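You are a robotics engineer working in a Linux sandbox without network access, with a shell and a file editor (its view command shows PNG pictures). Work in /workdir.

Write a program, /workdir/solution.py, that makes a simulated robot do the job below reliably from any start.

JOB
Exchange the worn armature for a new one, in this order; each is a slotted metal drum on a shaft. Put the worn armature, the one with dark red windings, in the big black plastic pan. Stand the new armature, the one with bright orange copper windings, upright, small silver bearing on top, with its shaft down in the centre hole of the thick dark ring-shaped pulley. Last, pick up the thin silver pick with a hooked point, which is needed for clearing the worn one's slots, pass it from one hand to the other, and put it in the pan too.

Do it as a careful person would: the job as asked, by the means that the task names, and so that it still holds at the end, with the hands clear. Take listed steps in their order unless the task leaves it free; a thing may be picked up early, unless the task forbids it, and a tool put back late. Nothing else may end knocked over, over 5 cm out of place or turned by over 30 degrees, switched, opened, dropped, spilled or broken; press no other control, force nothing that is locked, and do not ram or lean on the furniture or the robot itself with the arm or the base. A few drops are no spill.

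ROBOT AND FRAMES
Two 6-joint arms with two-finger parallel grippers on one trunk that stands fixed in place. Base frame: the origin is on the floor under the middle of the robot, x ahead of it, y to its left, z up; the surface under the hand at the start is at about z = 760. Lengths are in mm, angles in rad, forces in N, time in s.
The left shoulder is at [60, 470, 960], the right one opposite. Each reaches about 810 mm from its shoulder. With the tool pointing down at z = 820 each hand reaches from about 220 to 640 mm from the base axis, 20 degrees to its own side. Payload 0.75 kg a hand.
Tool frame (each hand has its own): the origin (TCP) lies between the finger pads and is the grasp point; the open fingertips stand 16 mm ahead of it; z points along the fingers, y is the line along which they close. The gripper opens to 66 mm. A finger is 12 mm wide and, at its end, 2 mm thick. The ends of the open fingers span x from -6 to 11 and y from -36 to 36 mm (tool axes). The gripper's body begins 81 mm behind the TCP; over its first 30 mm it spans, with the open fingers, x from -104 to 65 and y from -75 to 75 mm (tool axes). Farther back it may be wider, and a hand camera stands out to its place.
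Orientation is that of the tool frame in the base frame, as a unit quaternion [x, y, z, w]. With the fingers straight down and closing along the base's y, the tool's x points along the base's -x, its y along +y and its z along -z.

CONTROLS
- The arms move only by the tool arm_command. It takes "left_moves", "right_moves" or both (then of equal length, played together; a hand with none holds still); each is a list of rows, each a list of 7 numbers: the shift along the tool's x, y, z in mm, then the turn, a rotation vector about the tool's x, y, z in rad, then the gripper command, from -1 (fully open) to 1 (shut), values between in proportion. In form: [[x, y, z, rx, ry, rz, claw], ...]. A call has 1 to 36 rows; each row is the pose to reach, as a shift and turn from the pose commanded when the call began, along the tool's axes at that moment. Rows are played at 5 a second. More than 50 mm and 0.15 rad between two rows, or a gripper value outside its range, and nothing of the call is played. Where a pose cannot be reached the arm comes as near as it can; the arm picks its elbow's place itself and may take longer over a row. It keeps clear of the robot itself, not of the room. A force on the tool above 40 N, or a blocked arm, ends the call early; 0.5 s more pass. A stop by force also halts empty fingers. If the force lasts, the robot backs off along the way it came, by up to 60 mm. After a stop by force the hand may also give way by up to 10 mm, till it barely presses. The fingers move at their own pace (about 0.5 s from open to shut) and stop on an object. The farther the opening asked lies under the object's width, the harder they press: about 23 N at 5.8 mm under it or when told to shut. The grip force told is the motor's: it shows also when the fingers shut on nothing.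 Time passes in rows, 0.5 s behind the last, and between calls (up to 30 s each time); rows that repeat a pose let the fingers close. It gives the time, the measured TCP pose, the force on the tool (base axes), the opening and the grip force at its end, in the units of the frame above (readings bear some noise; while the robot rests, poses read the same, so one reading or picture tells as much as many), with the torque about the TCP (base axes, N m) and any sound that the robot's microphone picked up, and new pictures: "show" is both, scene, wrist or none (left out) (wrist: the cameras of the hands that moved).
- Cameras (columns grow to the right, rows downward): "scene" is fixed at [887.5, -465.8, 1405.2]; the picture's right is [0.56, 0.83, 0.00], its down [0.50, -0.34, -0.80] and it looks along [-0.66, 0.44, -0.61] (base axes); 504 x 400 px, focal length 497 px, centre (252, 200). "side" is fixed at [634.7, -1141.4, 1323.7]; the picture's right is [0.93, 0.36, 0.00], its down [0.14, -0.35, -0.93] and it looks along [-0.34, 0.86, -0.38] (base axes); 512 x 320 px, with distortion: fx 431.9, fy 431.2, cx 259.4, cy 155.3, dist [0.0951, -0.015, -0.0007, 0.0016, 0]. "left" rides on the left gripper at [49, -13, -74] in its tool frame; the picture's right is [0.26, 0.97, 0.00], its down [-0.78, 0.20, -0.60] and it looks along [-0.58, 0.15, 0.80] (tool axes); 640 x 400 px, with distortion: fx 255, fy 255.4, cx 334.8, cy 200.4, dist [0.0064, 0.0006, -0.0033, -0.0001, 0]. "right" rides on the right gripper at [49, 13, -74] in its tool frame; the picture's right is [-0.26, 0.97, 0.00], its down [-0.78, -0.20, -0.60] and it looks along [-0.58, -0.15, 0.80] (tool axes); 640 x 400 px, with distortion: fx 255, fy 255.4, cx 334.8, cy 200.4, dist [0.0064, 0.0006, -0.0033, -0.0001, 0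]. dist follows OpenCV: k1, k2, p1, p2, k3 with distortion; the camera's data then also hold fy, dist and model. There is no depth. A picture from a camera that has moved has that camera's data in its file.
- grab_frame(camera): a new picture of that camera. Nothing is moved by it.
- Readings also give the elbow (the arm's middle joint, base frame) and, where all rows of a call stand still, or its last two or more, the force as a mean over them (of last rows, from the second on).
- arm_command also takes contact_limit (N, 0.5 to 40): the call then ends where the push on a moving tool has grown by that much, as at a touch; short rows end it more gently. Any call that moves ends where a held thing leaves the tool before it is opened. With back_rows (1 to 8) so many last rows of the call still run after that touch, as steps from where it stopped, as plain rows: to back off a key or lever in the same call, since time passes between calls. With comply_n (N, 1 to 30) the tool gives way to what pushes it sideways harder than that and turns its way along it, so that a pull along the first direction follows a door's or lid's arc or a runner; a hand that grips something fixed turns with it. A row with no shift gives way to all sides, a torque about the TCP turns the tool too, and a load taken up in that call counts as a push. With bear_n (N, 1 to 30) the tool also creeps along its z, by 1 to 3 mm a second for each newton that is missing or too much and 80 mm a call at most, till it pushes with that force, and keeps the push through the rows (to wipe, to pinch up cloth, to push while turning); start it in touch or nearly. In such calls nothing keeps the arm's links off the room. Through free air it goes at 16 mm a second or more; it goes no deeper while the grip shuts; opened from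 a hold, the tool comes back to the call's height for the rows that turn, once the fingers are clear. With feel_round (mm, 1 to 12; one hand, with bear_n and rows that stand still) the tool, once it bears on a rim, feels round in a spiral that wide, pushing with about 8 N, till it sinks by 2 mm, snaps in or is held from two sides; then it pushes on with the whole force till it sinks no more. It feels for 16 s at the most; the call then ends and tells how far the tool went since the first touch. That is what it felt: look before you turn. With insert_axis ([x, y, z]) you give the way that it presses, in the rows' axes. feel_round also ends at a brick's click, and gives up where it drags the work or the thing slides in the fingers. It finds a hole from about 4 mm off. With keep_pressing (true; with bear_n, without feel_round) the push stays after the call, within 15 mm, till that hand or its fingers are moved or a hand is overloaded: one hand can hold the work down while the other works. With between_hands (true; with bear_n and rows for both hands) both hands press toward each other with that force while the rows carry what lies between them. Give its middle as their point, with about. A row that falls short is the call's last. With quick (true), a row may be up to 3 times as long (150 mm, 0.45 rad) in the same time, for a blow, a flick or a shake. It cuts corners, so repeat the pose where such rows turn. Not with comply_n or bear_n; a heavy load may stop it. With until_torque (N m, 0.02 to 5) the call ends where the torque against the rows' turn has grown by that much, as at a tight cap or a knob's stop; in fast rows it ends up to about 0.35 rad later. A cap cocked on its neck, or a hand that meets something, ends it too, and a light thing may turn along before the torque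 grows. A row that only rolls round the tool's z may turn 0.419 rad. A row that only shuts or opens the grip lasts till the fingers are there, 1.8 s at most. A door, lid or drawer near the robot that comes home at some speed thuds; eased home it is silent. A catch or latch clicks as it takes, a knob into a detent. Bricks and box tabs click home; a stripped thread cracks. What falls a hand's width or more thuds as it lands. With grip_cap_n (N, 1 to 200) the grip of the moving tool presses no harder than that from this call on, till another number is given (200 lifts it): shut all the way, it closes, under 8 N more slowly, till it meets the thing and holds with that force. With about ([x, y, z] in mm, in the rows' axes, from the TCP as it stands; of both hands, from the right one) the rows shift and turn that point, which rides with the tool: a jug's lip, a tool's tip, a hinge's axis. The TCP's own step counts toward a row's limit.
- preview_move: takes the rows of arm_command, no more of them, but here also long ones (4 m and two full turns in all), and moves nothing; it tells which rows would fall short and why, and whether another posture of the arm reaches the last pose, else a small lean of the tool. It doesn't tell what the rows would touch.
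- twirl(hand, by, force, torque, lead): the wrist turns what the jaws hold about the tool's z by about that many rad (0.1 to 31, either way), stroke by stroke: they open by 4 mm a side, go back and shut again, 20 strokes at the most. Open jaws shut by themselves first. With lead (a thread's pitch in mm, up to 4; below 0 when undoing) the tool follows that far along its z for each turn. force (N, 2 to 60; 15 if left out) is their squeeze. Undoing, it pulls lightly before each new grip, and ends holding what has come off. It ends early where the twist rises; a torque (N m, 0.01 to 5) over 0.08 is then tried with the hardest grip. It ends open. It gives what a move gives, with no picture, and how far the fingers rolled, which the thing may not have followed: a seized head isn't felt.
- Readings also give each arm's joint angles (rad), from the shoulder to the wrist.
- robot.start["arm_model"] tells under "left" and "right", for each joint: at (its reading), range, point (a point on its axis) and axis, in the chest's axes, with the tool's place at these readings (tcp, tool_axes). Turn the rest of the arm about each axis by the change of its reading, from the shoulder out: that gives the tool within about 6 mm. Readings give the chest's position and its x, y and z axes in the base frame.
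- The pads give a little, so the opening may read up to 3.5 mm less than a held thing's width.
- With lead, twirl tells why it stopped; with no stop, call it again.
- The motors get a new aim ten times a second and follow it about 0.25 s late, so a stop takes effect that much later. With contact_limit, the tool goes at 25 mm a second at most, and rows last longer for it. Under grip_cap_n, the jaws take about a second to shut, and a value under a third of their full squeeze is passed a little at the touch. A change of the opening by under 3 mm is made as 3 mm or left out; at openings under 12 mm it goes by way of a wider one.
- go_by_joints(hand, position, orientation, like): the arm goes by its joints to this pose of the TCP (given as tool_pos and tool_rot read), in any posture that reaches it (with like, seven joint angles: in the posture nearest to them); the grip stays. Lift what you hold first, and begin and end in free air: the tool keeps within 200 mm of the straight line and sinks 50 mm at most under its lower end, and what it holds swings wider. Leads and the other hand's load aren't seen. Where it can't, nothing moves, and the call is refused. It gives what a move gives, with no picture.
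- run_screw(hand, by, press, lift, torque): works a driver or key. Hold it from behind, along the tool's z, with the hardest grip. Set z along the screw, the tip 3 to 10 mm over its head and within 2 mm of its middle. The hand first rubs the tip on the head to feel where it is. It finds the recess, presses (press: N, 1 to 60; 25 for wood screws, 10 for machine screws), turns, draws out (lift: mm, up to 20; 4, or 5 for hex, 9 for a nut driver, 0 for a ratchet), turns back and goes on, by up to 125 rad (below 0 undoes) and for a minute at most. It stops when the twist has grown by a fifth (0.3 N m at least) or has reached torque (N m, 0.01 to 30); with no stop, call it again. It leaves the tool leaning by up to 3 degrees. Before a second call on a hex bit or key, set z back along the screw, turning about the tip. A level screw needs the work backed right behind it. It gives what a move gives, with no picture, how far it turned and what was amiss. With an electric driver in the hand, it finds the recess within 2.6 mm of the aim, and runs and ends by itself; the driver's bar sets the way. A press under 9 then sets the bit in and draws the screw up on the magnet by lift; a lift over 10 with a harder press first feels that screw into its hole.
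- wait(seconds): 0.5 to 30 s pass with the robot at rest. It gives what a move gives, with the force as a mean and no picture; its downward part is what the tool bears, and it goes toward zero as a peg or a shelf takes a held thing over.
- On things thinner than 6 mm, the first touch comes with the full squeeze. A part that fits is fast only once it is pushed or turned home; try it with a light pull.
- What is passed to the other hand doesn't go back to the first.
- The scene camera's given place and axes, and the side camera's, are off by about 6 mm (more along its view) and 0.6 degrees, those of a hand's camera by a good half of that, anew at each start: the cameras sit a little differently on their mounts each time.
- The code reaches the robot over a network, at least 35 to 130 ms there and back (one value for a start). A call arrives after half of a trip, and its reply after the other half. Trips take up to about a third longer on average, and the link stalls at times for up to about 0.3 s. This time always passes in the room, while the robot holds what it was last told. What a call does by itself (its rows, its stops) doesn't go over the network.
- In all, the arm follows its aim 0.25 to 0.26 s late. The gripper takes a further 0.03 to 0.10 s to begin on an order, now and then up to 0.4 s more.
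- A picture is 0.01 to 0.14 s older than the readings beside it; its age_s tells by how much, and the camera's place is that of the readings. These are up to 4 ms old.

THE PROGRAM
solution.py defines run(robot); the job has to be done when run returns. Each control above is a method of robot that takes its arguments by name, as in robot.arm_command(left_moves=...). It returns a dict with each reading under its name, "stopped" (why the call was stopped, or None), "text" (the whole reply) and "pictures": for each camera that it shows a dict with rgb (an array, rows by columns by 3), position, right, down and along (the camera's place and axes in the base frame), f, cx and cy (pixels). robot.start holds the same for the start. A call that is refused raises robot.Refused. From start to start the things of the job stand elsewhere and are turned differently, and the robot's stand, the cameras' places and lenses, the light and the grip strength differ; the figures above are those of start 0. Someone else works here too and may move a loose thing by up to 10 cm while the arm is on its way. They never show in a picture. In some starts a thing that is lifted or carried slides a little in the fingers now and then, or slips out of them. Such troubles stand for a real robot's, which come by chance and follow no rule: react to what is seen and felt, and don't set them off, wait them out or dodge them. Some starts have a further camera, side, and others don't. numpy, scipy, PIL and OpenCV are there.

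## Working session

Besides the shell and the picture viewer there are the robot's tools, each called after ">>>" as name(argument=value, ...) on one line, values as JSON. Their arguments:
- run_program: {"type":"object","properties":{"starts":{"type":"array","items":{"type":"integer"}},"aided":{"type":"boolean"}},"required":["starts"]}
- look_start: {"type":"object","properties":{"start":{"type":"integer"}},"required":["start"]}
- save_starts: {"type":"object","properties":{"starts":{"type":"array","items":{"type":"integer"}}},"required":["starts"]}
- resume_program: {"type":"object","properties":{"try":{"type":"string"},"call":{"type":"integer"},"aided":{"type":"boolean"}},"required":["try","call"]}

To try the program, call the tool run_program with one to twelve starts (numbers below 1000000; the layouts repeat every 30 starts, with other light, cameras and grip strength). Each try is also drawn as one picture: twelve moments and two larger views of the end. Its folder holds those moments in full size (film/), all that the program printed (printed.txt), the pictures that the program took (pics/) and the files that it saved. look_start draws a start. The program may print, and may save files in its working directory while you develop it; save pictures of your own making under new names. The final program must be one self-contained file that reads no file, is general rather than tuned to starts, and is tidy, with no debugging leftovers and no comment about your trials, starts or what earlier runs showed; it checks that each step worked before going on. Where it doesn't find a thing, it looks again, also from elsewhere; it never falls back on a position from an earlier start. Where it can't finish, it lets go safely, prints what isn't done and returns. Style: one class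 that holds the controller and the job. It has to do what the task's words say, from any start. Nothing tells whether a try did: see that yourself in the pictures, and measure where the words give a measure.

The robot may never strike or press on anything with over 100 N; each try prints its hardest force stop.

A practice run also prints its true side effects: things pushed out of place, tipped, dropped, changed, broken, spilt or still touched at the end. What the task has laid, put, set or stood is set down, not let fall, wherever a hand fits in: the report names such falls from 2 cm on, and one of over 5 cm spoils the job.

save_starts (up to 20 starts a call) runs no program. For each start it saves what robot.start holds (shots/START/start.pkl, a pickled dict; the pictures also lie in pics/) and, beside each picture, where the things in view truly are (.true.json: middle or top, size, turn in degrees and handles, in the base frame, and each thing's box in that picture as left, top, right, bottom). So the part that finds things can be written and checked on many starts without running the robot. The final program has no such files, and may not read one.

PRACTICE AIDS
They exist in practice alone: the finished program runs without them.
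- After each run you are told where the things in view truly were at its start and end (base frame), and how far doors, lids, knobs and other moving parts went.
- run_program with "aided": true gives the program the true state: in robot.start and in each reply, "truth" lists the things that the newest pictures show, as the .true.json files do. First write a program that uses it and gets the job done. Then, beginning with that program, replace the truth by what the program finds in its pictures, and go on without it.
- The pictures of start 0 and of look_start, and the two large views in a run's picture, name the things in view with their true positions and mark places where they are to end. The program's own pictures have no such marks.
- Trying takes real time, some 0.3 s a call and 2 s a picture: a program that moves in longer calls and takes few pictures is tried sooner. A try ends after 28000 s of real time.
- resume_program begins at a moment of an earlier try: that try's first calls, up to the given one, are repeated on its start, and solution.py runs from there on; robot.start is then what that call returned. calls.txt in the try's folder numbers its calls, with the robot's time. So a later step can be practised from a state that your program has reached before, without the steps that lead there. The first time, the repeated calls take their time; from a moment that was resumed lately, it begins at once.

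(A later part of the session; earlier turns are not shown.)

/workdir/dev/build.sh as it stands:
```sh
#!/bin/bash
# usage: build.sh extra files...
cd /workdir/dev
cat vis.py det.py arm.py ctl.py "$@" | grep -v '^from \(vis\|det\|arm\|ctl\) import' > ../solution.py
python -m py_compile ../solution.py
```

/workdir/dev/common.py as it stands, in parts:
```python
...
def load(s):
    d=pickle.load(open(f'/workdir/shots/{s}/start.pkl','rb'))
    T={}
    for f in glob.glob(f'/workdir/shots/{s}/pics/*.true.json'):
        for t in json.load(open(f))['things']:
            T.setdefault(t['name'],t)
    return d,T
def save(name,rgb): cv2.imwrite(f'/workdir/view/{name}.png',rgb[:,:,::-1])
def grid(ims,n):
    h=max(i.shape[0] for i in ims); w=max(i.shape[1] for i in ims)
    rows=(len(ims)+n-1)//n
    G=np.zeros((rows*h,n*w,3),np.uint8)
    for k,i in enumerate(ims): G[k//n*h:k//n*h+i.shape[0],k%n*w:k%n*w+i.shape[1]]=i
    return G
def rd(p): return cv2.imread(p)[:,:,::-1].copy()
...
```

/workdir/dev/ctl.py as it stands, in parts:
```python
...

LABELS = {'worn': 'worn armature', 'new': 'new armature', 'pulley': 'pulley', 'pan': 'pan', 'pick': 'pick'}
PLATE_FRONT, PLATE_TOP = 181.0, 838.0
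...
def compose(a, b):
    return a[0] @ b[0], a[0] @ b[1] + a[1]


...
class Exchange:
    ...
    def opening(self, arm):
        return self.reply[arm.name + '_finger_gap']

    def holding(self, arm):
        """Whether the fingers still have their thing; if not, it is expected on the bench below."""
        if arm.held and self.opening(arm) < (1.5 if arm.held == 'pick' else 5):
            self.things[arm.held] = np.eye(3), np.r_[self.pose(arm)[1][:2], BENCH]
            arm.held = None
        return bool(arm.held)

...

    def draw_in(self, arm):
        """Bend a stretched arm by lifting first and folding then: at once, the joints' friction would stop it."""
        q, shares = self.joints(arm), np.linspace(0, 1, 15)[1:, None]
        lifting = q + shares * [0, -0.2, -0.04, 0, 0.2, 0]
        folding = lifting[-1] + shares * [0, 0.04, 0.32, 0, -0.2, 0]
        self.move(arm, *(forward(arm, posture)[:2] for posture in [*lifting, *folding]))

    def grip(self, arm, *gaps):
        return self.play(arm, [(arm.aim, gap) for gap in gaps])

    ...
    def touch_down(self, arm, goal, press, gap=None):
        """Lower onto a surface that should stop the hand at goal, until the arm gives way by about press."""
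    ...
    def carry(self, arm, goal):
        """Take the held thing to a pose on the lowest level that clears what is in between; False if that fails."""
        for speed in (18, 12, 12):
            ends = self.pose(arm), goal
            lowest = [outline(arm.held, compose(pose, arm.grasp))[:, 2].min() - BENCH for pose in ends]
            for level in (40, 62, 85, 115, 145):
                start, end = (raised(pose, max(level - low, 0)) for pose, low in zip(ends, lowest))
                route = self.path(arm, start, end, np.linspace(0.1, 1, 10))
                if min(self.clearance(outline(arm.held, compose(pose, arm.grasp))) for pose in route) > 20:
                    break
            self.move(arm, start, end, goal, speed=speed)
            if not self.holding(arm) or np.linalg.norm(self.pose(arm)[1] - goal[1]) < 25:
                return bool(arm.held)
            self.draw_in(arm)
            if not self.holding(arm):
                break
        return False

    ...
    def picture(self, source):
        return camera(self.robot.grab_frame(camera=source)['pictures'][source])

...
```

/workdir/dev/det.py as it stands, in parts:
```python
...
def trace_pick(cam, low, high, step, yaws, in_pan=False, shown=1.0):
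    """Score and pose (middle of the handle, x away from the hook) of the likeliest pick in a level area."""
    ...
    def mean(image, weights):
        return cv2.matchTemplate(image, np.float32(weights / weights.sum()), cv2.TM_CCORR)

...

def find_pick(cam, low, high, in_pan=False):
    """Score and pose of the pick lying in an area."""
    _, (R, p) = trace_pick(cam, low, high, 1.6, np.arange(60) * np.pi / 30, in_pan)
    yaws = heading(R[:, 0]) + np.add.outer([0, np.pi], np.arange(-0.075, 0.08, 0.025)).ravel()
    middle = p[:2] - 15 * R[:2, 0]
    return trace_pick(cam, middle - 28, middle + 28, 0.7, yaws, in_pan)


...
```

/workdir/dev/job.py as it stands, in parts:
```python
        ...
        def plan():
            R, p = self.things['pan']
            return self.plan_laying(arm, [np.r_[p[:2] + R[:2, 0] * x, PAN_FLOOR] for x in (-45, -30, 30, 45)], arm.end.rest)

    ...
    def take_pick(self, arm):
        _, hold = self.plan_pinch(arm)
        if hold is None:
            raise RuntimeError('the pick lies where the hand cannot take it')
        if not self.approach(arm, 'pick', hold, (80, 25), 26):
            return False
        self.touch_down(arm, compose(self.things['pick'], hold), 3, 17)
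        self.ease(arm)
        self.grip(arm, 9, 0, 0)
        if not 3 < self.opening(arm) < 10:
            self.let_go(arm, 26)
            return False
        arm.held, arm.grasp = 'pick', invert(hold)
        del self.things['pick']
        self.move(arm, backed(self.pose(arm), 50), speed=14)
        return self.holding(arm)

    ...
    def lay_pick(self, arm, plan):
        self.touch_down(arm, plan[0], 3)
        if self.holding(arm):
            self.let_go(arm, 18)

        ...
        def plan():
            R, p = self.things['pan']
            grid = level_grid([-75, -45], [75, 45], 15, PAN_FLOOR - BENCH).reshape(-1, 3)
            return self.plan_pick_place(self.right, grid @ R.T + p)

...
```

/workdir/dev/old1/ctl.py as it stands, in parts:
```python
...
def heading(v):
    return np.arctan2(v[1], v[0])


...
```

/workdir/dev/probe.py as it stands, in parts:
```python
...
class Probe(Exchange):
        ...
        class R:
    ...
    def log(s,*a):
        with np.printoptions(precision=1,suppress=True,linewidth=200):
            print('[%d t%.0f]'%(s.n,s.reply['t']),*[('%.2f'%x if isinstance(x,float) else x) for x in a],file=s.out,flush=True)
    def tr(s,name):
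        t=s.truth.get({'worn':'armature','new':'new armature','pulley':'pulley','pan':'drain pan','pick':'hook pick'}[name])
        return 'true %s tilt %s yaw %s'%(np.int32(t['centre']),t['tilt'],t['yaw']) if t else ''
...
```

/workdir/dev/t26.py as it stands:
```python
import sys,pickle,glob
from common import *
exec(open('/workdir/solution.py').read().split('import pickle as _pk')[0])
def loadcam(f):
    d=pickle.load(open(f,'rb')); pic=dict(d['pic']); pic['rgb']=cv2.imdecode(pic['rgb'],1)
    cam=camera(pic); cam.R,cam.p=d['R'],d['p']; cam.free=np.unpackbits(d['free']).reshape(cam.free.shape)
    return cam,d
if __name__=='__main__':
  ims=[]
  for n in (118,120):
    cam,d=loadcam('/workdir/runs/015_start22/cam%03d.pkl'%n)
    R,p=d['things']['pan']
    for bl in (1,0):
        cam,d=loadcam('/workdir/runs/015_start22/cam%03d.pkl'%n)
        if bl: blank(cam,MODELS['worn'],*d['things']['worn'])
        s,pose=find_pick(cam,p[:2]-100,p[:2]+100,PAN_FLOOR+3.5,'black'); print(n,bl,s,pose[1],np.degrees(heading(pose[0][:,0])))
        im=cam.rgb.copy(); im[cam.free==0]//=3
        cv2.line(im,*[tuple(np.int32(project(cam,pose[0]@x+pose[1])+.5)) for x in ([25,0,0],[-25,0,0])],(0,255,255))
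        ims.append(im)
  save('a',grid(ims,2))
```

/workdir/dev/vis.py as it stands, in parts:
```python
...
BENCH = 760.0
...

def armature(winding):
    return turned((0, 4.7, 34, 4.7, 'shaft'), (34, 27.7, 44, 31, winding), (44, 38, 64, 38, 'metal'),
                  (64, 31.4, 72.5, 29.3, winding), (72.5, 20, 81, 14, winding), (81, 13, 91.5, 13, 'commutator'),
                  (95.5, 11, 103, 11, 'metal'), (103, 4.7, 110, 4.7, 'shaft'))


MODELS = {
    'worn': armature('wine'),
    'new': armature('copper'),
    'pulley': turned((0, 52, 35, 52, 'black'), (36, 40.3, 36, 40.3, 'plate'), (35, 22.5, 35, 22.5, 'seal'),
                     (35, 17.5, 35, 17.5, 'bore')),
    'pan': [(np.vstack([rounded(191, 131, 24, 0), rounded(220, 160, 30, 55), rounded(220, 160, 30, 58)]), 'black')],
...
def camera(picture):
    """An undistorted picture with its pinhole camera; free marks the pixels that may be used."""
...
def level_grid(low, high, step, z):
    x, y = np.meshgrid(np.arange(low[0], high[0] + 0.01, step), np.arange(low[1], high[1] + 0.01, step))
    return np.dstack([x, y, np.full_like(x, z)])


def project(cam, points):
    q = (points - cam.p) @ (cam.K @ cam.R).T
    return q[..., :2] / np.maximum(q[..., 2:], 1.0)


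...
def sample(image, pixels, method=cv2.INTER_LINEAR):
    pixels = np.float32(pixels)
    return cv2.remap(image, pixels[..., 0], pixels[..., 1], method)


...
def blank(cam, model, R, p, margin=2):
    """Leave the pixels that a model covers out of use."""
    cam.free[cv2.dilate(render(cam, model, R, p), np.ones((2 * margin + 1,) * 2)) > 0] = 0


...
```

View /workdir/view/a.png

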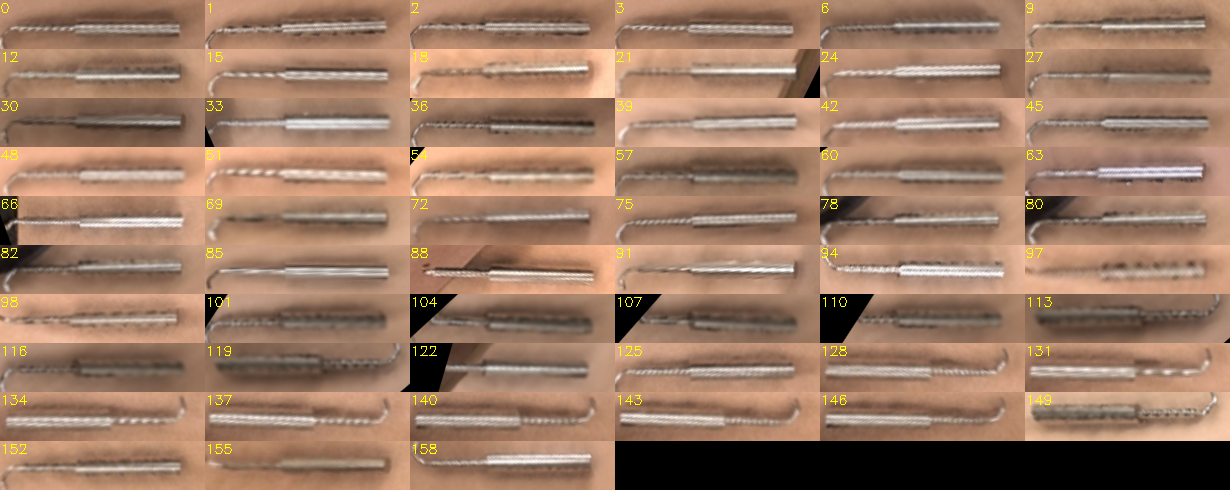

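```bash
cd /workdir/dev; cat > t35.py <<'E'
from t26 import *
S=pickle.load(open('strips.pkl','rb'))
FL={113,119,128,131,134,137,140,143,146,149}
def col(x): return int((x+66)*2)
def prof(s,a,b,key='tone'):
    return s[key][:,col(a):col(b)].mean(axis=1)
def width(P,w):
    y=np.arange(-12,12.1,.5); 
    d=np.linalg.norm(np.diff(P*w,axis=0),axis=1); yy=(y[1:]+y[:-1])/2
    d=np.maximum(d-np.median(d),0)*(np.abs(yy)<8)
    c=(d*yy).sum()/d.sum()
    return np.sqrt((d*(yy-c)**2).sum()/d.sum()),d.sum()
def cold(P):
    t=P[:,1]+P[:,2]; bg=np.r_[t[:8],t[-8:]].mean(); return np.maximum(bg-t,0)[8:-8].sum()/2
def dev(P,w):
    P=P*w; bg=np.linspace(P[:8].mean(0),P[-8:].mean(0),len(P)); d=np.linalg.norm(P-bg,axis=1)[8:-8]; return d.sum()/2, d.sum()/2/d.max()
for i,s in enumerate(S):
    if s['dist']<200 or s['free'][:,col(-50):col(15)].mean()<0.97: continue
    A,B=prof(s,-50,-32),prof(s,-5,13); w=[1,3,3]
    print(i,'FLIP' if i in FL else '    ','w %.2f %.2f'%tuple(np.log(np.divide(width(B,w),width(A,w)))),'cold %.2f %.2f'%(cold(A),cold(B)),'dev %.2f %.2f'%tuple(np.log(np.divide(dev(B,w),dev(A,w)))),s['sc'])
E
python t35.py
```

```text
0      w 0.25 0.25 cold 0.73 1.70 dev 0.28 -0.03 (0.62)
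1      w 0.24 0.12 cold 0.69 1.67 dev 0.39 0.16 (0.66)
2      w 0.37 0.19 cold 0.71 1.71 dev 0.35 0.13 (0.65)
3      w 0.21 0.13 cold 0.71 1.71 dev 0.30 -0.01 (0.64)
6      w 0.16 0.48 cold 0.70 1.73 dev 0.31 -0.15 (0.69)
9      w 0.22 0.40 cold 0.58 1.47 dev 0.42 -0.05 (0.86)
12      w 0.02 0.38 cold 0.90 1.88 dev 0.52 0.05 (0.76)
15      w 0.22 0.56 cold 0.99 1.69 dev 0.48 0.13 (0.83)
18      w 0.20 1.13 cold 0.37 1.58 dev 0.66 -0.12 (0.79)
21      w 0.14 0.97 cold 0.47 1.64 dev 0.68 -0.20 (0.56)
24      w 0.35 0.39 cold 1.34 2.14 dev 0.53 0.35 (0.87)
27      w 0.48 -0.21 cold 0.75 1.22 dev 0.41 0.44 (0.84)
30      w 0.22 1.04 cold 0.51 1.69 dev 0.69 -0.05 (0.88)
33      w 0.50 0.42 cold 1.07 2.47 dev 0.75 0.29 (0.78)
36      w 0.07 0.50 cold 0.60 1.26 dev 0.44 -0.01 (0.71)
39      w 0.39 0.79 cold 0.64 1.48 dev 0.58 0.13 (0.83)
42      w 0.35 0.06 cold 1.18 2.20 dev 0.43 0.16 (0.70)
45      w 0.25 0.44 cold 0.82 1.57 dev 0.50 0.19 (0.75)
48      w 0.20 0.24 cold 0.74 1.91 dev 0.44 0.02 (0.74)
51      w 0.24 0.18 cold 0.99 1.82 dev 0.49 0.20 (0.74)
54      w 0.11 0.15 cold 0.68 1.33 dev 0.34 0.09 (0.69)
57      w 0.15 -0.29 cold 0.55 1.11 dev 0.26 0.23 (0.74)
60      w 0.20 0.06 cold 0.89 1.53 dev 0.38 0.21 (0.70)
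63      w 0.41 0.34 cold 1.46 3.19 dev 0.73 0.37 (0.84)
66      w 0.56 0.28 cold 1.02 2.72 dev 0.65 0.21 (0.76)
69      w 0.09 0.63 cold 0.44 1.30 dev 0.34 0.24 (0.81)
72      w 0.15 0.74 cold 0.77 1.87 dev 0.53 -0.14 (0.78)
75      w 0.45 0.39 cold 0.73 1.59 dev 0.47 0.10 (0.74)
78      w 0.40 0.33 cold 0.48 1.54 dev 0.81 0.23 (0.66)
80      w 0.41 0.37 cold 0.44 1.51 dev 0.87 0.24 (0.68)
82      w 0.41 0.50 cold 0.40 1.46 dev 0.92 0.19 (0.67)
85      w 0.39 0.44 cold 0.83 1.67 dev 0.39 0.13 (0.73)
88      w 0.20 -0.15 cold 1.17 1.65 dev 0.33 0.27 (0.61)
91      w 0.19 1.06 cold 0.56 1.55 dev 0.53 -0.29 (0.88)
94      w 0.50 0.04 cold 1.13 2.52 dev 0.45 0.18 (0.84)
97      w 0.21 0.87 cold 0.44 1.15 dev 0.36 -0.05 (0.78)
98      w 0.24 0.73 cold 0.29 1.10 dev 0.30 -0.04 (0.76)
101      w 0.07 -0.85 cold 0.45 1.11 dev 0.31 0.12 (0.65)
104      w -0.00 -0.57 cold 0.62 1.15 dev 0.28 0.15 (0.58)
107      w 0.16 -0.48 cold 0.54 1.21 dev 0.24 0.12 (0.54)
113 FLIP w 0.13 0.36 cold 1.50 0.54 dev 0.02 -0.02 (0.56)
116      w -0.02 0.09 cold 0.33 1.05 dev 0.07 -0.05 (0.74)
119 FLIP w -0.20 0.42 cold 1.44 0.57 dev -0.04 -0.08 (0.54)
125      w 0.05 0.11 cold 1.09 1.82 dev 0.45 0.20 (0.69)
128 FLIP w -0.16 -0.08 cold 2.02 0.89 dev -0.36 0.03 (0.64)
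131 FLIP w -0.12 -0.13 cold 2.22 1.08 dev -0.50 -0.01 (0.59)
134 FLIP w -0.34 -0.06 cold 2.18 0.99 dev -0.49 -0.10 (0.61)
137 FLIP w -0.17 0.02 cold 2.20 0.89 dev -0.48 0.03 (0.60)
140 FLIP w -0.22 -0.15 cold 2.29 0.92 dev -0.40 0.09 (0.57)
143 FLIP w -0.24 -0.23 cold 2.24 0.88 dev -0.45 0.09 (0.57)
146 FLIP w -0.28 -0.28 cold 2.26 0.90 dev -0.47 0.06 (0.60)
149 FLIP w -0.06 0.59 cold 0.89 0.42 dev -0.38 -0.12 (0.72)
152      w 0.21 0.42 cold 0.70 1.50 dev 0.39 -0.00 (0.84)
155      w 0.17 0.96 cold 0.55 1.21 dev 0.51 0.05 (0.29) (0.82)
158      w 0.28 0.04 cold 1.02 2.30 dev 0.68 0.41 (0.66)
```

```bash
cd /workdir/dev; cp ctl.py old1/ctl_021.py; cp job.py old1/job_021.py; cp det.py old1/det_021.py
python - <<'E'
import re
def sub(f,a,b):
    s=open(f).read(); assert s.count(a)==1,(f,a,s.count(a)); open(f,'w').write(s.replace(a,b))
s=open('ctl.py').read()
i=s.index('    def draw_in'); j=s.index('    def grip(')
open('ctl.py','w').write(s[:i]+s[j:])
sub('ctl.py','''            self.draw_in(arm)
            if not self.holding(arm):
                break
''','')
sub('det.py','''def find_pick(cam, low, high, in_pan=False):
    """Score and pose of the pick lying in an area."""
    _, (R, p) = trace_pick(cam, low, high, 1.6, np.arange(60) * np.pi / 30, in_pan)
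    yaws = heading(R[:, 0]) + np.add.outer([0, np.pi], np.arange(-0.075, 0.08, 0.025)).ravel()
    middle = p[:2] - 15 * R[:2, 0]
    return trace_pick(cam, middle - 28, middle + 28, 0.7, yaws, in_pan)
''','''def taper(cam, R, p):
    """How much more steel shows across the supposed handle than across the supposed shank, from -1 to 1."""
    widths = []
    for start in (-50, -5):
        pixels = project(cam, level_grid([start, -12], [start + 18, 12], 0.5, 0) @ R.T + p)
        if sample(cam.free, pixels, cv2.INTER_NEAREST).mean() < 0.9:
            return 0.0
        warmth = sample(cam.tone, pixels)[..., 1:].sum(axis=2).mean(axis=1)
        widths.append(np.maximum(np.median(warmth) - warmth[8:-8], 0).sum() + 0.1)
    return np.clip(np.log(widths[1] / widths[0]), -1, 1)


def find_pick(cam, low, high, in_pan=False):
    """Score and pose of the pick lying in an area."""
    _, (R, p) = trace_pick(cam, low, high, 1.6, np.arange(60) * np.pi / 30, in_pan)
    middle, yaws = p[:2] - 15 * R[:2, 0], heading(R[:, 0]) + np.arange(-0.075, 0.08, 0.025)
    ways = [trace_pick(cam, middle - 28, middle + 28, 0.7, yaws + turn, in_pan) for turn in (0, np.pi)]
    return max(ways, key=lambda way: way[0] + (0 if in_pan else 0.3 * taper(cam, *way[1])))
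''')
sub('job.py',"self.touch_down(arm, compose(self.things['pick'], hold), 3, 17)","self.touch_down(arm, compose(self.things['pick'], hold), 8, 17)")
sub('job.py',"if not 3 < self.opening(arm) < 10:","if not 1.5 < self.opening(arm) < 10:")
sub('job.py',"self.touch_down(arm, plan[0], 3)","self.touch_down(arm, plan[0], 6)")
E
./build.sh job.py probe.py; cat > t36.py <<'E'
from t26 import *
S=pickle.load(open('strips.pkl','rb'))
ims=[]
for i,s in enumerate(S):
    if s['dist']<200: continue
    cam,d=loadcam(s['f'])
    for n in MODELS.keys()&d['things'].keys(): blank(cam,MODELS[n],*d['things'][n])
    sc,(R,p)=find_pick(cam,s['p'][:2]-40,s['p'][:2]+40)
    im=sample(cam.rgb,project(cam,level_grid([-66,-12],[36,12],0.5,0)@R.T+p)).copy()
    cv2.putText(im,'%d %.2f %.2f'%(i,sc,taper(cam,R,p)),(0,12),0,0.45,(255,255,0),1); ims.append(im)
save('a',grid(ims,6))
E
python t36.py
```

```text
(no output)
```

View /workdir/view/a.png

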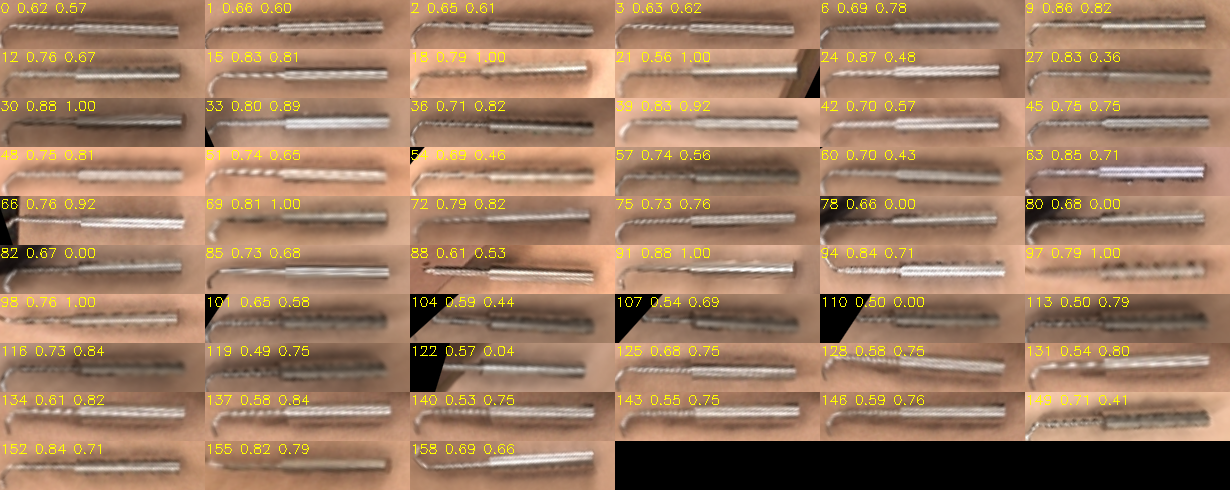

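```bash
cd /workdir/dev; cat > t37.py <<'E'
from t26 import *
for n in (126,129,135,139,141,143,145,147,149,151):
    cam,d=loadcam('/workdir/runs/016_start26/cam%03d.pkl'%n)
    for k in MODELS.keys()&d['things'].keys(): blank(cam,MODELS[k],*d['things'][k])
    sc,(R,p)=find_pick(cam,(215,-520),(d['things']['pulley'][1][0]+35,520))
    print(n,'%.2f %.2f'%(sc,taper(cam,R,p)),p,np.degrees(heading(R[:,0])))
E
python t37.py; for s in 18 20; do echo == $s; awk '/>> bin_pick/{f=1} f' ../runs/016_start$s/trace.txt | sed 's/ off \[.*//; s/  */ /g' | grep -v '>> \(touch\|let\|carry\)\| move ' | cut -c1-130 | head -90; done
```

```text
126 0.55 1.00 [ 256.96792695 -278.51782843  763.5       ] 93.13521102434588
129 0.51 0.57 [ 258.4 -155.9  763.5] 88.56760551217293
135 0.02 0.22 [ 247.01867536 -386.92778599  763.5       ] -103.43239448782708
139 0.15 0.33 [ 249.28132464 -384.02778599  763.5       ] 100.56760551217295
141 0.32 0.97 [ 251.08132464 -424.12778599  763.5       ] 102.0
143 0.06 -0.46 [463.36792695 418.88217157 763.5       ] 93.13521102434588
145 0.45 1.00 [ 254.86792695 -517.91782843  763.5       ] 97.43239448782705
147 0.50 1.00 [ 256.26792695 -413.61782843  763.5       ] 94.56760551217295
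149 0.10 1.00 [539.8369591  167.55282762 763.5       ] -52.29718346348121
151 0.08 0.60 [467.76792695 383.88217157 763.5       ] -86.86478897565414
== 18
[155 t302] >> bin_pick
[155 t302] >> locate left pick
[157 t304] spot#53 l pick True [288.5 75.1 763.5] tilt 0 az 127 (0.66) true [297 59 764] tilt 0 yaw 126.0
[157 t304] >> take_pick left
[159 t307] spot#54 l pick True [288.4 71.5 763.5] tilt 0 az 128 (f0.64) true [297 59 764] tilt 0 yaw 126.0
[163 t312] spot#55 l pick False [288.4 71.5 763.5] tilt 0 az 128 (f0.26) true [297 59 764] tilt 0 yaw 126.0
[164 t313] << take_pick False
[164 t313] >> bin_pick
[164 t313] >> locate left pick
[166 t316] spot#56 l pick True [288.3 74.2 763.5] tilt 0 az 127 (0.68) true [297 59 764] tilt 0 yaw 126.0
[166 t316] >> take_pick left
[168 t319] spot#57 l pick True [288.9 72. 763.5] tilt 0 az 128 (f0.65) true [297 59 764] tilt 0 yaw 126.0
[171 t323] spot#58 l pick False [288.9 72. 763.5] tilt 0 az 128 (f0.28) true [297 59 764] tilt 0 yaw 126.0
[172 t324] << take_pick False
[172 t324] >> bin_pick
[172 t324] >> locate left pick
[174 t327] spot#59 l pick True [288.1 73.7 763.5] tilt 0 az 127 (0.67) true [297 59 764] tilt 0 yaw 126.0
[174 t327] >> take_pick left
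[176 t331] spot#60 l pick True [288.7 72.2 763.5] tilt 0 az 127 (f0.66) true [297 59 764] tilt 0 yaw 126.0
[178 t333] spot#61 l pick True [290.7 69.3 763.5] tilt 0 az 127 (f0.37) true [297 59 764] tilt 0 yaw 126.0
[182 t339] grip l [9 0 0] F [ 4 -6 0] gap 7.80 33.10 
[183 t341] << take_pick True
[183 t341] >> pass_pick left right
[189 t360] EVENT left loses pick
[190 t361] grip l [20 20] F [ 0 0 -1] gap 19.90 0.00 
[191 t362] grip l [0 0] F [0 0 0] gap 0.00 26.40 
[192 t362] OFFER#62 [0. 0. 0.] [0. 0. 0.] s0.28 False
[198 t370] grip r [18 9 0 0] F [-3 -8 2] gap 0.00 22.90 
[200 t372] grip r [ 3 30 30] F [ 5 7 -1] gap 29.60 0.00 
[202 t380] << pass_pick False
[202 t380] >> bin_pick
[202 t380] >> locate left pick
[204 t387] spot#63 l pick False [330.9 73.2 760. ] tilt 0 az 0 (0.21) (0.21) true [282 137 767] tilt 45 yaw -72.0
[204 t387] >> overview pick
[207 t391] spot#64 l pick True [286.5 114.4 763.5] tilt 0 az -72 (0.73) true [282 137 767] tilt 45 yaw -72.0
[207 t391] >> take_pick left
[209 t399] spot#65 l pick True [286.4 115.7 763.5] tilt 0 az -70 (f0.59) true [282 137 767] tilt 45 yaw -72.0
[211 t401] spot#66 l pick True [286.3 117. 763.5] tilt 0 az -70 (f0.56) true [282 137 767] tilt 45 yaw -72.0
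[215 t406] grip l [9 0 0] F [-3 4 0] gap 7.40 33.20 
[216 t408] << take_pick True
[216 t408] >> pass_pick left right
[223 t430] OFFER#67 [-5.5 0.5 0.3] [ 0. -2. -0.1] s0.64 True
[226 t434] grip r [18 9 0 0] F [ -6 -11 1] gap 8.20 32.50 
[228 t437] grip l [10 26 26] F [ 1 1 -2] gap 26.10 0.10 
[230 t443] << pass_pick True
[230 t443] EVENT right loses pick
[232 t446] grip r [20 20] F [10 14 -3] gap 19.90 0.10 
[233 t447] grip r [0 0] F [10 14 -2] gap 0.00 26.10 
[233 t447] >> bring_over right pan
[235 t457] << carry False
[237 t459] spot#68 r worn True [ 322.7 -352.7 800.7] tilt 53 az 96 (s0.64 w0.82) true [ 327 -349 801] tilt 53 yaw -11.0
[239 t462] spot#69 r worn True [ 323.2 -352.2 800. ] tilt 53 az 96 (s0.65 w0.88) true [ 327 -349 801] tilt 53 yaw -11.0
[241 t467] spot#70 r worn True [ 322.9 -353.3 799.9] tilt 55 az 96 (s0.64 w0.88) true [ 327 -349 801] tilt 53 yaw -11.0
[241 t467] pick_binned#71 False (s0.64 w0.88) (0.00) true [221 72 761] tilt 90 yaw -44.0
[241 t467] >> bin_pick
[241 t467] >> locate right pick
[243 t470] spot#72 r pick False [ 355. -428.5 760. ] tilt 0 az 0 (-0.04) (0.06) true [221 72 761] tilt 90 yaw -44.0
[243 t470] >> overview pick
[246 t478] spot#73 r pick True [233.6 57.2 763.5] tilt 0 az -46 (0.61) true [221 72 761] tilt 90 yaw -44.0
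[246 t478] >> take_pick right
[248 t486] spot#74 r pick True [235.6 55. 763.5] tilt 0 az -45 (f0.53) true [221 72 761] tilt 90 yaw -44.0
[250 t488] spot#75 r pick True [236.2 54.2 763.5] tilt 0 az -45 (f0.51) true [221 72 761] tilt 90 yaw -44.0
[254 t498] grip r [9 0 0] F [0 0 0] gap 8.20 11.10 
[255 t500] << take_pick True
[255 t500] >> bring_over right pan
[257 t511] << carry True
[258 t511] unshifted pan s0.65 true [ 351 -369 789] tilt 0 yaw -59.0
[259 t513] << carry True
[259 t513] >> lay_pick right
[264 t520] grip r [11 18 18] F [-2 -1 1] gap 18.30 0.00 
[267 t528] spot#76 r worn True [ 322.5 -353.1 802.5] tilt 53 az 94 (s0.70 w0.80) true [ 327 -348 801] tilt 53 yaw -11.0
[267 t528] pick_binned#77 True (s0.70 w0.80) (0.83) true [ 388 -375 768] tilt 90 yaw -90.0
[267 t528] >> worn_binned
[267 t528] >> locate right pan
[269 t531] spot#78 r pan True [ 347.1 -373.2 815. ] tilt 0 az 120 (s0.86 w1.19) true [ 351 -369 789] tilt 0 yaw -59.0
[269 t531] >> locate right worn
[271 t533] spot#79 r worn True [ 324.1 -352.5 799. ] tilt 54 az 96 (s0.67 w0.92) true [ 327 -348 801] tilt 53 yaw -11.0
[271 t533] << worn_binned yes
[271 t533] >> new_seated
[271 t533] >> locate left new
[274 t540] spot#80 l new True [374.4 37.5 817.1] tilt 0 az 0 (s0.56 w0.82) true [373 41 818] tilt 0 yaw -173.0
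[274 t540] << new_seated yes
== 20
[97 t163] >> bin_pick
[97 t163] >> locate left pick
[99 t166] spot#33 l pick True [253.3 -15.6 763.5] tilt 0 az 162 (0.88) true [262 -28 764] tilt 0 yaw 162.0
[99 t166] >> take_pick left
[101 t170] spot#34 l pick True [251.8 -15.7 763.5] tilt 0 az 163 (f0.73) true [262 -28 764] tilt 0 yaw 162.0
[103 t172] spot#35 l pick True [252.4 -15.8 763.5] tilt 0 az 162 (f0.73) true [262 -28 764] tilt 0 yaw 162.0
[111 t182] grip l [9 0 0] F [-3 8 0] gap 7.70 24.20 
[112 t184] << take_pick True
[112 t184] >> pass_pick left right
[116 t199] EVENT left loses pick
[117 t201] grip l [20 20] F [-3 2 0] gap 19.80 0.00 
[118 t202] grip l [0 0] F [ 4 -1 0] gap 0.00 19.00 
[119 t202] OFFER#36 [0. 0. 0.] [0. 0. 0.] s0.18 False
[126 t211] grip r [18 9 0 0] F [11 19 -3] gap 0.00 16.10 
[128 t214] grip r [ 3 30 30] F [0 1 0] gap 30.10 0.10 
[130 t222] << pass_pick False
[130 t222] >> bin_pick
[130 t222] >> locate left pick
[132 t227] spot#37 l pick True [387.5 48.3 763.5] tilt 0 az 14 (0.84) true [360 35 764] tilt 180 yaw 15.0
[132 t227] >> take_pick left
[134 t235] spot#38 l pick True [385.3 46.8 763.5] tilt 0 az 13 (f0.80) true [360 35 764] tilt 180 yaw 15.0
[136 t238] spot#39 l pick True [384.5 46. 763.5] tilt 0 az 13 (f0.74) true [360 35 764] tilt 180 yaw 15.0
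[142 t245] grip l [9 0 0] F [-3 4 -1] gap 7.70 23.80 
[143 t247] << take_pick True
[143 t247] >> pass_pick left right
[151 t267] OFFER#40 [-2.6 -0.3 -2.8] [-0. -1.1 0.3] s0.64 True
[157 t275] grip r [18 9 0 0] F [ 8 13 0] gap 7.00 24.10 
[159 t278] grip l [10 26 26] F [ 6 -5 -5] gap 25.60 0.00 
[161 t284] << pass_pick True
[161 t284] EVENT right loses pick
[163 t287] grip r [20 20] F [ 0 -1 0] gap 19.80 0.10 
[164 t289] grip r [0 0] F [ 0 -1 0] gap 0.00 18.30 
[164 t289] >> bring_over right pan
[166 t300] << carry False
[168 t302] spot#41 r worn True [ 334.3 -427. 801.5] tilt 53 az 73 (s0.56 w0.74) (s0.55 w0.74) (-) (-) (-) true [ 326 -425 801] til
[170 t307] spot#42 r worn True [ 336.1 -425.3 801.1] tilt 53 az 74 (s0.63 w0.84) true [ 326 -425 801] tilt 53 yaw 32.0
[172 t311] spot#43 r worn True [ 336.1 -426.2 800.2] tilt 54 az 74 (s0.56 w0.81) true [ 326 -425 801] tilt 53 yaw 32.0
[172 t311] pick_binned#44 False (s0.56 w0.81) (0.00) true [375 10 767] tilt 135 yaw -110.0
[172 t311] >> bin_pick
[172 t311] >> locate right pick
[174 t314] spot#45 r pick False [ 346.4 -509.8 760. ] tilt 0 az 0 (-0.00) (-0.00) true [375 10 767] tilt 135 yaw -110.0
[174 t314] >> overview pick
[178 t319] spot#46 r pick False [ 346.4 -509.8 760. ] tilt 0 az 0 (0.30) (0.32) true [375 10 767] tilt 135 yaw -110.0
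[180 t324] spot#47 r pick False [ 346.4 -509.8 760. ] tilt 0 az 0 (-0.02) (0.04) true [375 10 767] tilt 135 yaw -110.0
[182 t331] spot#48 r pick False None None (0.07) true [375 10 767] tilt 135 yaw -110.0
[184 t334] spot#49 r pick True [379.9 -2.3 763.5] tilt 0 az -108 (0.78) true [375 10 767] tilt 135 yaw -110.0
[186 t337] spot#50 r pick True [378.5 -5.6 763.5] tilt 0 az -108 (0.76) true [375 10 767] tilt 135 yaw -110.0
[186 t337] >> take_pick right
[188 t341] spot#51 r pick True [377. -5. 763.5] tilt 0 az -108 (f0.68) true [375 10 767] tilt 135 yaw -110.0
[193 t346] spot#52 r pick True [376.2 -7.2 763.5] tilt 0 az -108 (f0.62) true [375 10 767] tilt 135 yaw -110.0
[200 t359] grip r [9 0 0] F [0 0 1] gap 8.60 12.90 
[201 t361] << take_pick True
[201 t361] >> bring_over right pan
[203 t373] << carry True
[204 t373] unshifted pan s0.59 true [ 342 -442 789] tilt 0 yaw 111.0
[205 t375] << carry True
[205 t375] >> lay_pick right
[212 t385] grip r [11 18 18] F [-3 0 0] gap 17.90 0.10 
[215 t391] spot#53 r worn True [ 334.6 -427. 801.2] tilt 53 az 72 (s0.57 w0.72) (s0.57 w0.72) (-) true [ 326 -425 801] tilt 53 yaw
[215 t391] pick_binned#54 True (s0.57 w0.72) (s0.57 w0.72) (-) (0.58) true [ 353 -506 772] tilt 90 yaw -136.0
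[215 t391] >> worn_binned
[215 t391] >> locate right pan
[217 t394] spot#55 r pan True [ 353.5 -442.5 815. ] tilt 0 az 112 (s0.86 w1.23) true [ 342 -442 789] tilt 0 yaw 111.0
[217 t394] >> locate right worn
[219 t397] spot#56 r worn True [ 336.6 -425.8 800.9] tilt 54 az 72 (s0.60 w0.84) true [ 326 -425 801] tilt 53 yaw 32.0
[219 t397] << worn_binned yes
[219 t397] >> new_seated
[219 t397] >> locate left new
[221 t403] spot#57 l new True [432.7 -97.1 814.7] tilt 0 az 0 (s0.68 w0.96) true [ 423 -100 818] tilt 0 yaw -160.0
[221 t403] << new_seated yes
```

```bash
cd /workdir/dev; cat > t38.py <<'E'
from common import *
ims=[rd('/workdir/runs/016_start26/shot%03d.jpg'%k) for k in (35,36)]+[rd('/workdir/runs/016_start18/shot%03d.jpg'%k) for k in (54,55)]
save('a',grid(ims,2))
E
python t38.py
```

```text
(no output)
```

View /workdir/view/a.png

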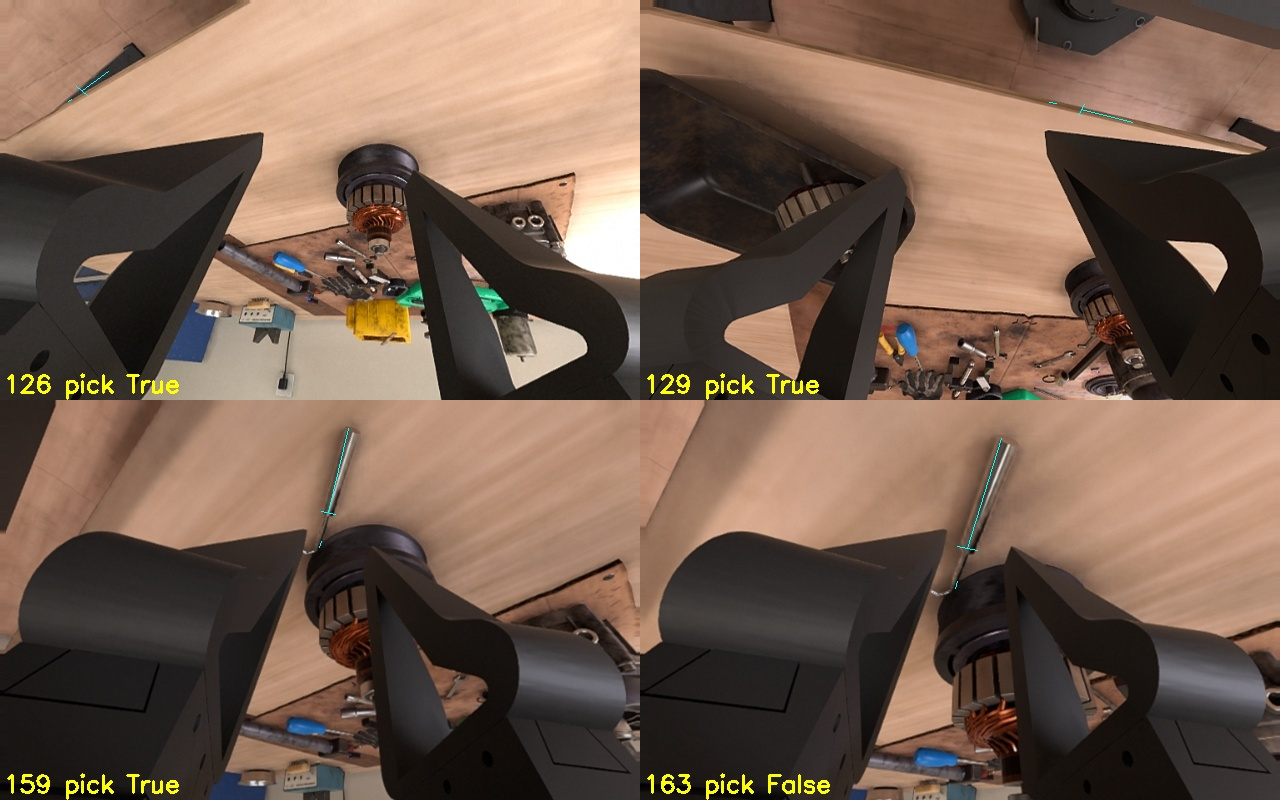

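```bash
cd /workdir/dev; cat > t39.py <<'E'
from t26 import *
ims=[]
for s in range(30):
    d,T=load(s); cam=camera(d['pictures']['scene'])
    g=level_grid([150,-600],[650,600],4,BENCH); im=sample(cam.rgb,project(cam,g)).copy()
    for x in (200,250,300): cv2.line(im,((x-150)//4,0),((x-150)//4,12),(0,255,255)); cv2.line(im,((x-150)//4,140),((x-150)//4,160),(0,255,255))
    cv2.putText(im,str(s),(60,14),0,0.5,(255,255,0),1); ims.append(im)
    print(s,*['%s %s'%(k[:5],np.int32(T[k]['centre'][:2])) for k in ('pulley','armature','new armature','hook pick','drain pan') if k in T])
save('a',grid(ims,10))
E
python t39.py
```

```text
0 pulle [420  50] armat [409 -88] new a [329 314] hook  [310 -19] drain [ 332 -273]
1 pulle [420 100] armat [423 -33] new a [357 238] hook  [295 -32] drain [ 287 -233]
2 pulle [470 -50] armat [ 438 -172] new a [337  91] hook  [331 -94] drain [ 374 -364]
3 pulle [470  50] armat [503 -97] new a [366 290] hook  [318  79] drain [ 408 -324]
4 pulle [420 100] armat [437 -55] new a [361 243] hook  [250   6] drain [ 344 -217]
5 pulle [ 420 -100] armat [ 428 -242] new a [414  25] hook  [291 -86] drain [ 339 -415]
6 pulle [470  50] armat [409 -60] new a [419 224] hook  [289 -85] drain [ 424 -275]
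7 pulle [420 100] armat [382 -10] new a [435 275] hook  [265  29] drain [ 342 -192]
8 pulle [470 -50] armat [ 510 -165] new a [393 147] hook  [327 -40] drain [ 469 -396]
9 pulle [470 -50] armat [ 371 -228] new a [459 141] hook  [287  19] drain [ 350 -419]
10 pulle [470  50] armat [488 -74] new a [368 288] hook  [342 -58] drain [ 369 -271]
11 pulle [420   0] armat [ 297 -144] new a [359 141] hook  [254 -65] drain [ 320 -358]
12 pulle [470 -50] armat [ 451 -177] new a [305  43] hook  [332 -90] drain [ 424 -385]
13 pulle [470  50] armat [ 487 -147] new a [402 180] hook  [341 -29] drain [ 335 -202]
14 pulle [420 100] armat [320  -9] new a [317 284] hook  [253  73] drain [ 340 -237]
15 pulle [420   0] armat [ 346 -116] new a [390 263] hook  [273  85] drain [ 322 -325]
16 pulle [470  50] armat [473 -97] new a [408 276] hook  [388  37] drain [ 414 -271]
17 pulle [420 100] armat [423 -33] new a [271 190] hook  [317   5] drain [ 360 -277]
18 pulle [420   0] armat [ 355 -118] new a [344 191] hook  [302  59] drain [ 351 -369]
19 pulle [470  50] armat [399 -72] new a [393 308] hook  [321 -38] drain [ 395 -332]
20 pulle [ 420 -100] armat [ 437 -227] new a [415 152] hook  [262 -28] drain [ 342 -442]
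21 pulle [470 -50] armat [ 481 -170] new a [373 116] hook  [ 315 -105] drain [ 380 -351]
22 pulle [470  50] armat [423 -95] new a [348 270] hook  [367  39] drain [ 433 -303]
23 pulle [470  50] armat [ 483 -107] new a [359 193] hook  [295 -71] drain [ 445 -319]
24 pulle [420  50] armat [403 -87] new a [420 209] hook  [289 -73] drain [ 349 -284]
25 pulle [470  50] armat [436 -72] new a [362 274] hook  [292  49] drain [ 337 -262]
26 pulle [470 -50] armat [ 482 -172] new a [373  55] hook  [ 362 -105] drain [ 385 -441]
27 pulle [420 100] armat [462 -15] new a [343 302] hook  [267 -29] drain [ 356 -277]
28 pulle [470  50] armat [433 -61] new a [385 322] hook  [323 189] drain [ 369 -245]
29 pulle [420 100] armat [445 -27] new a [358 375] hook  [315 102] drain [ 329 -294]
```

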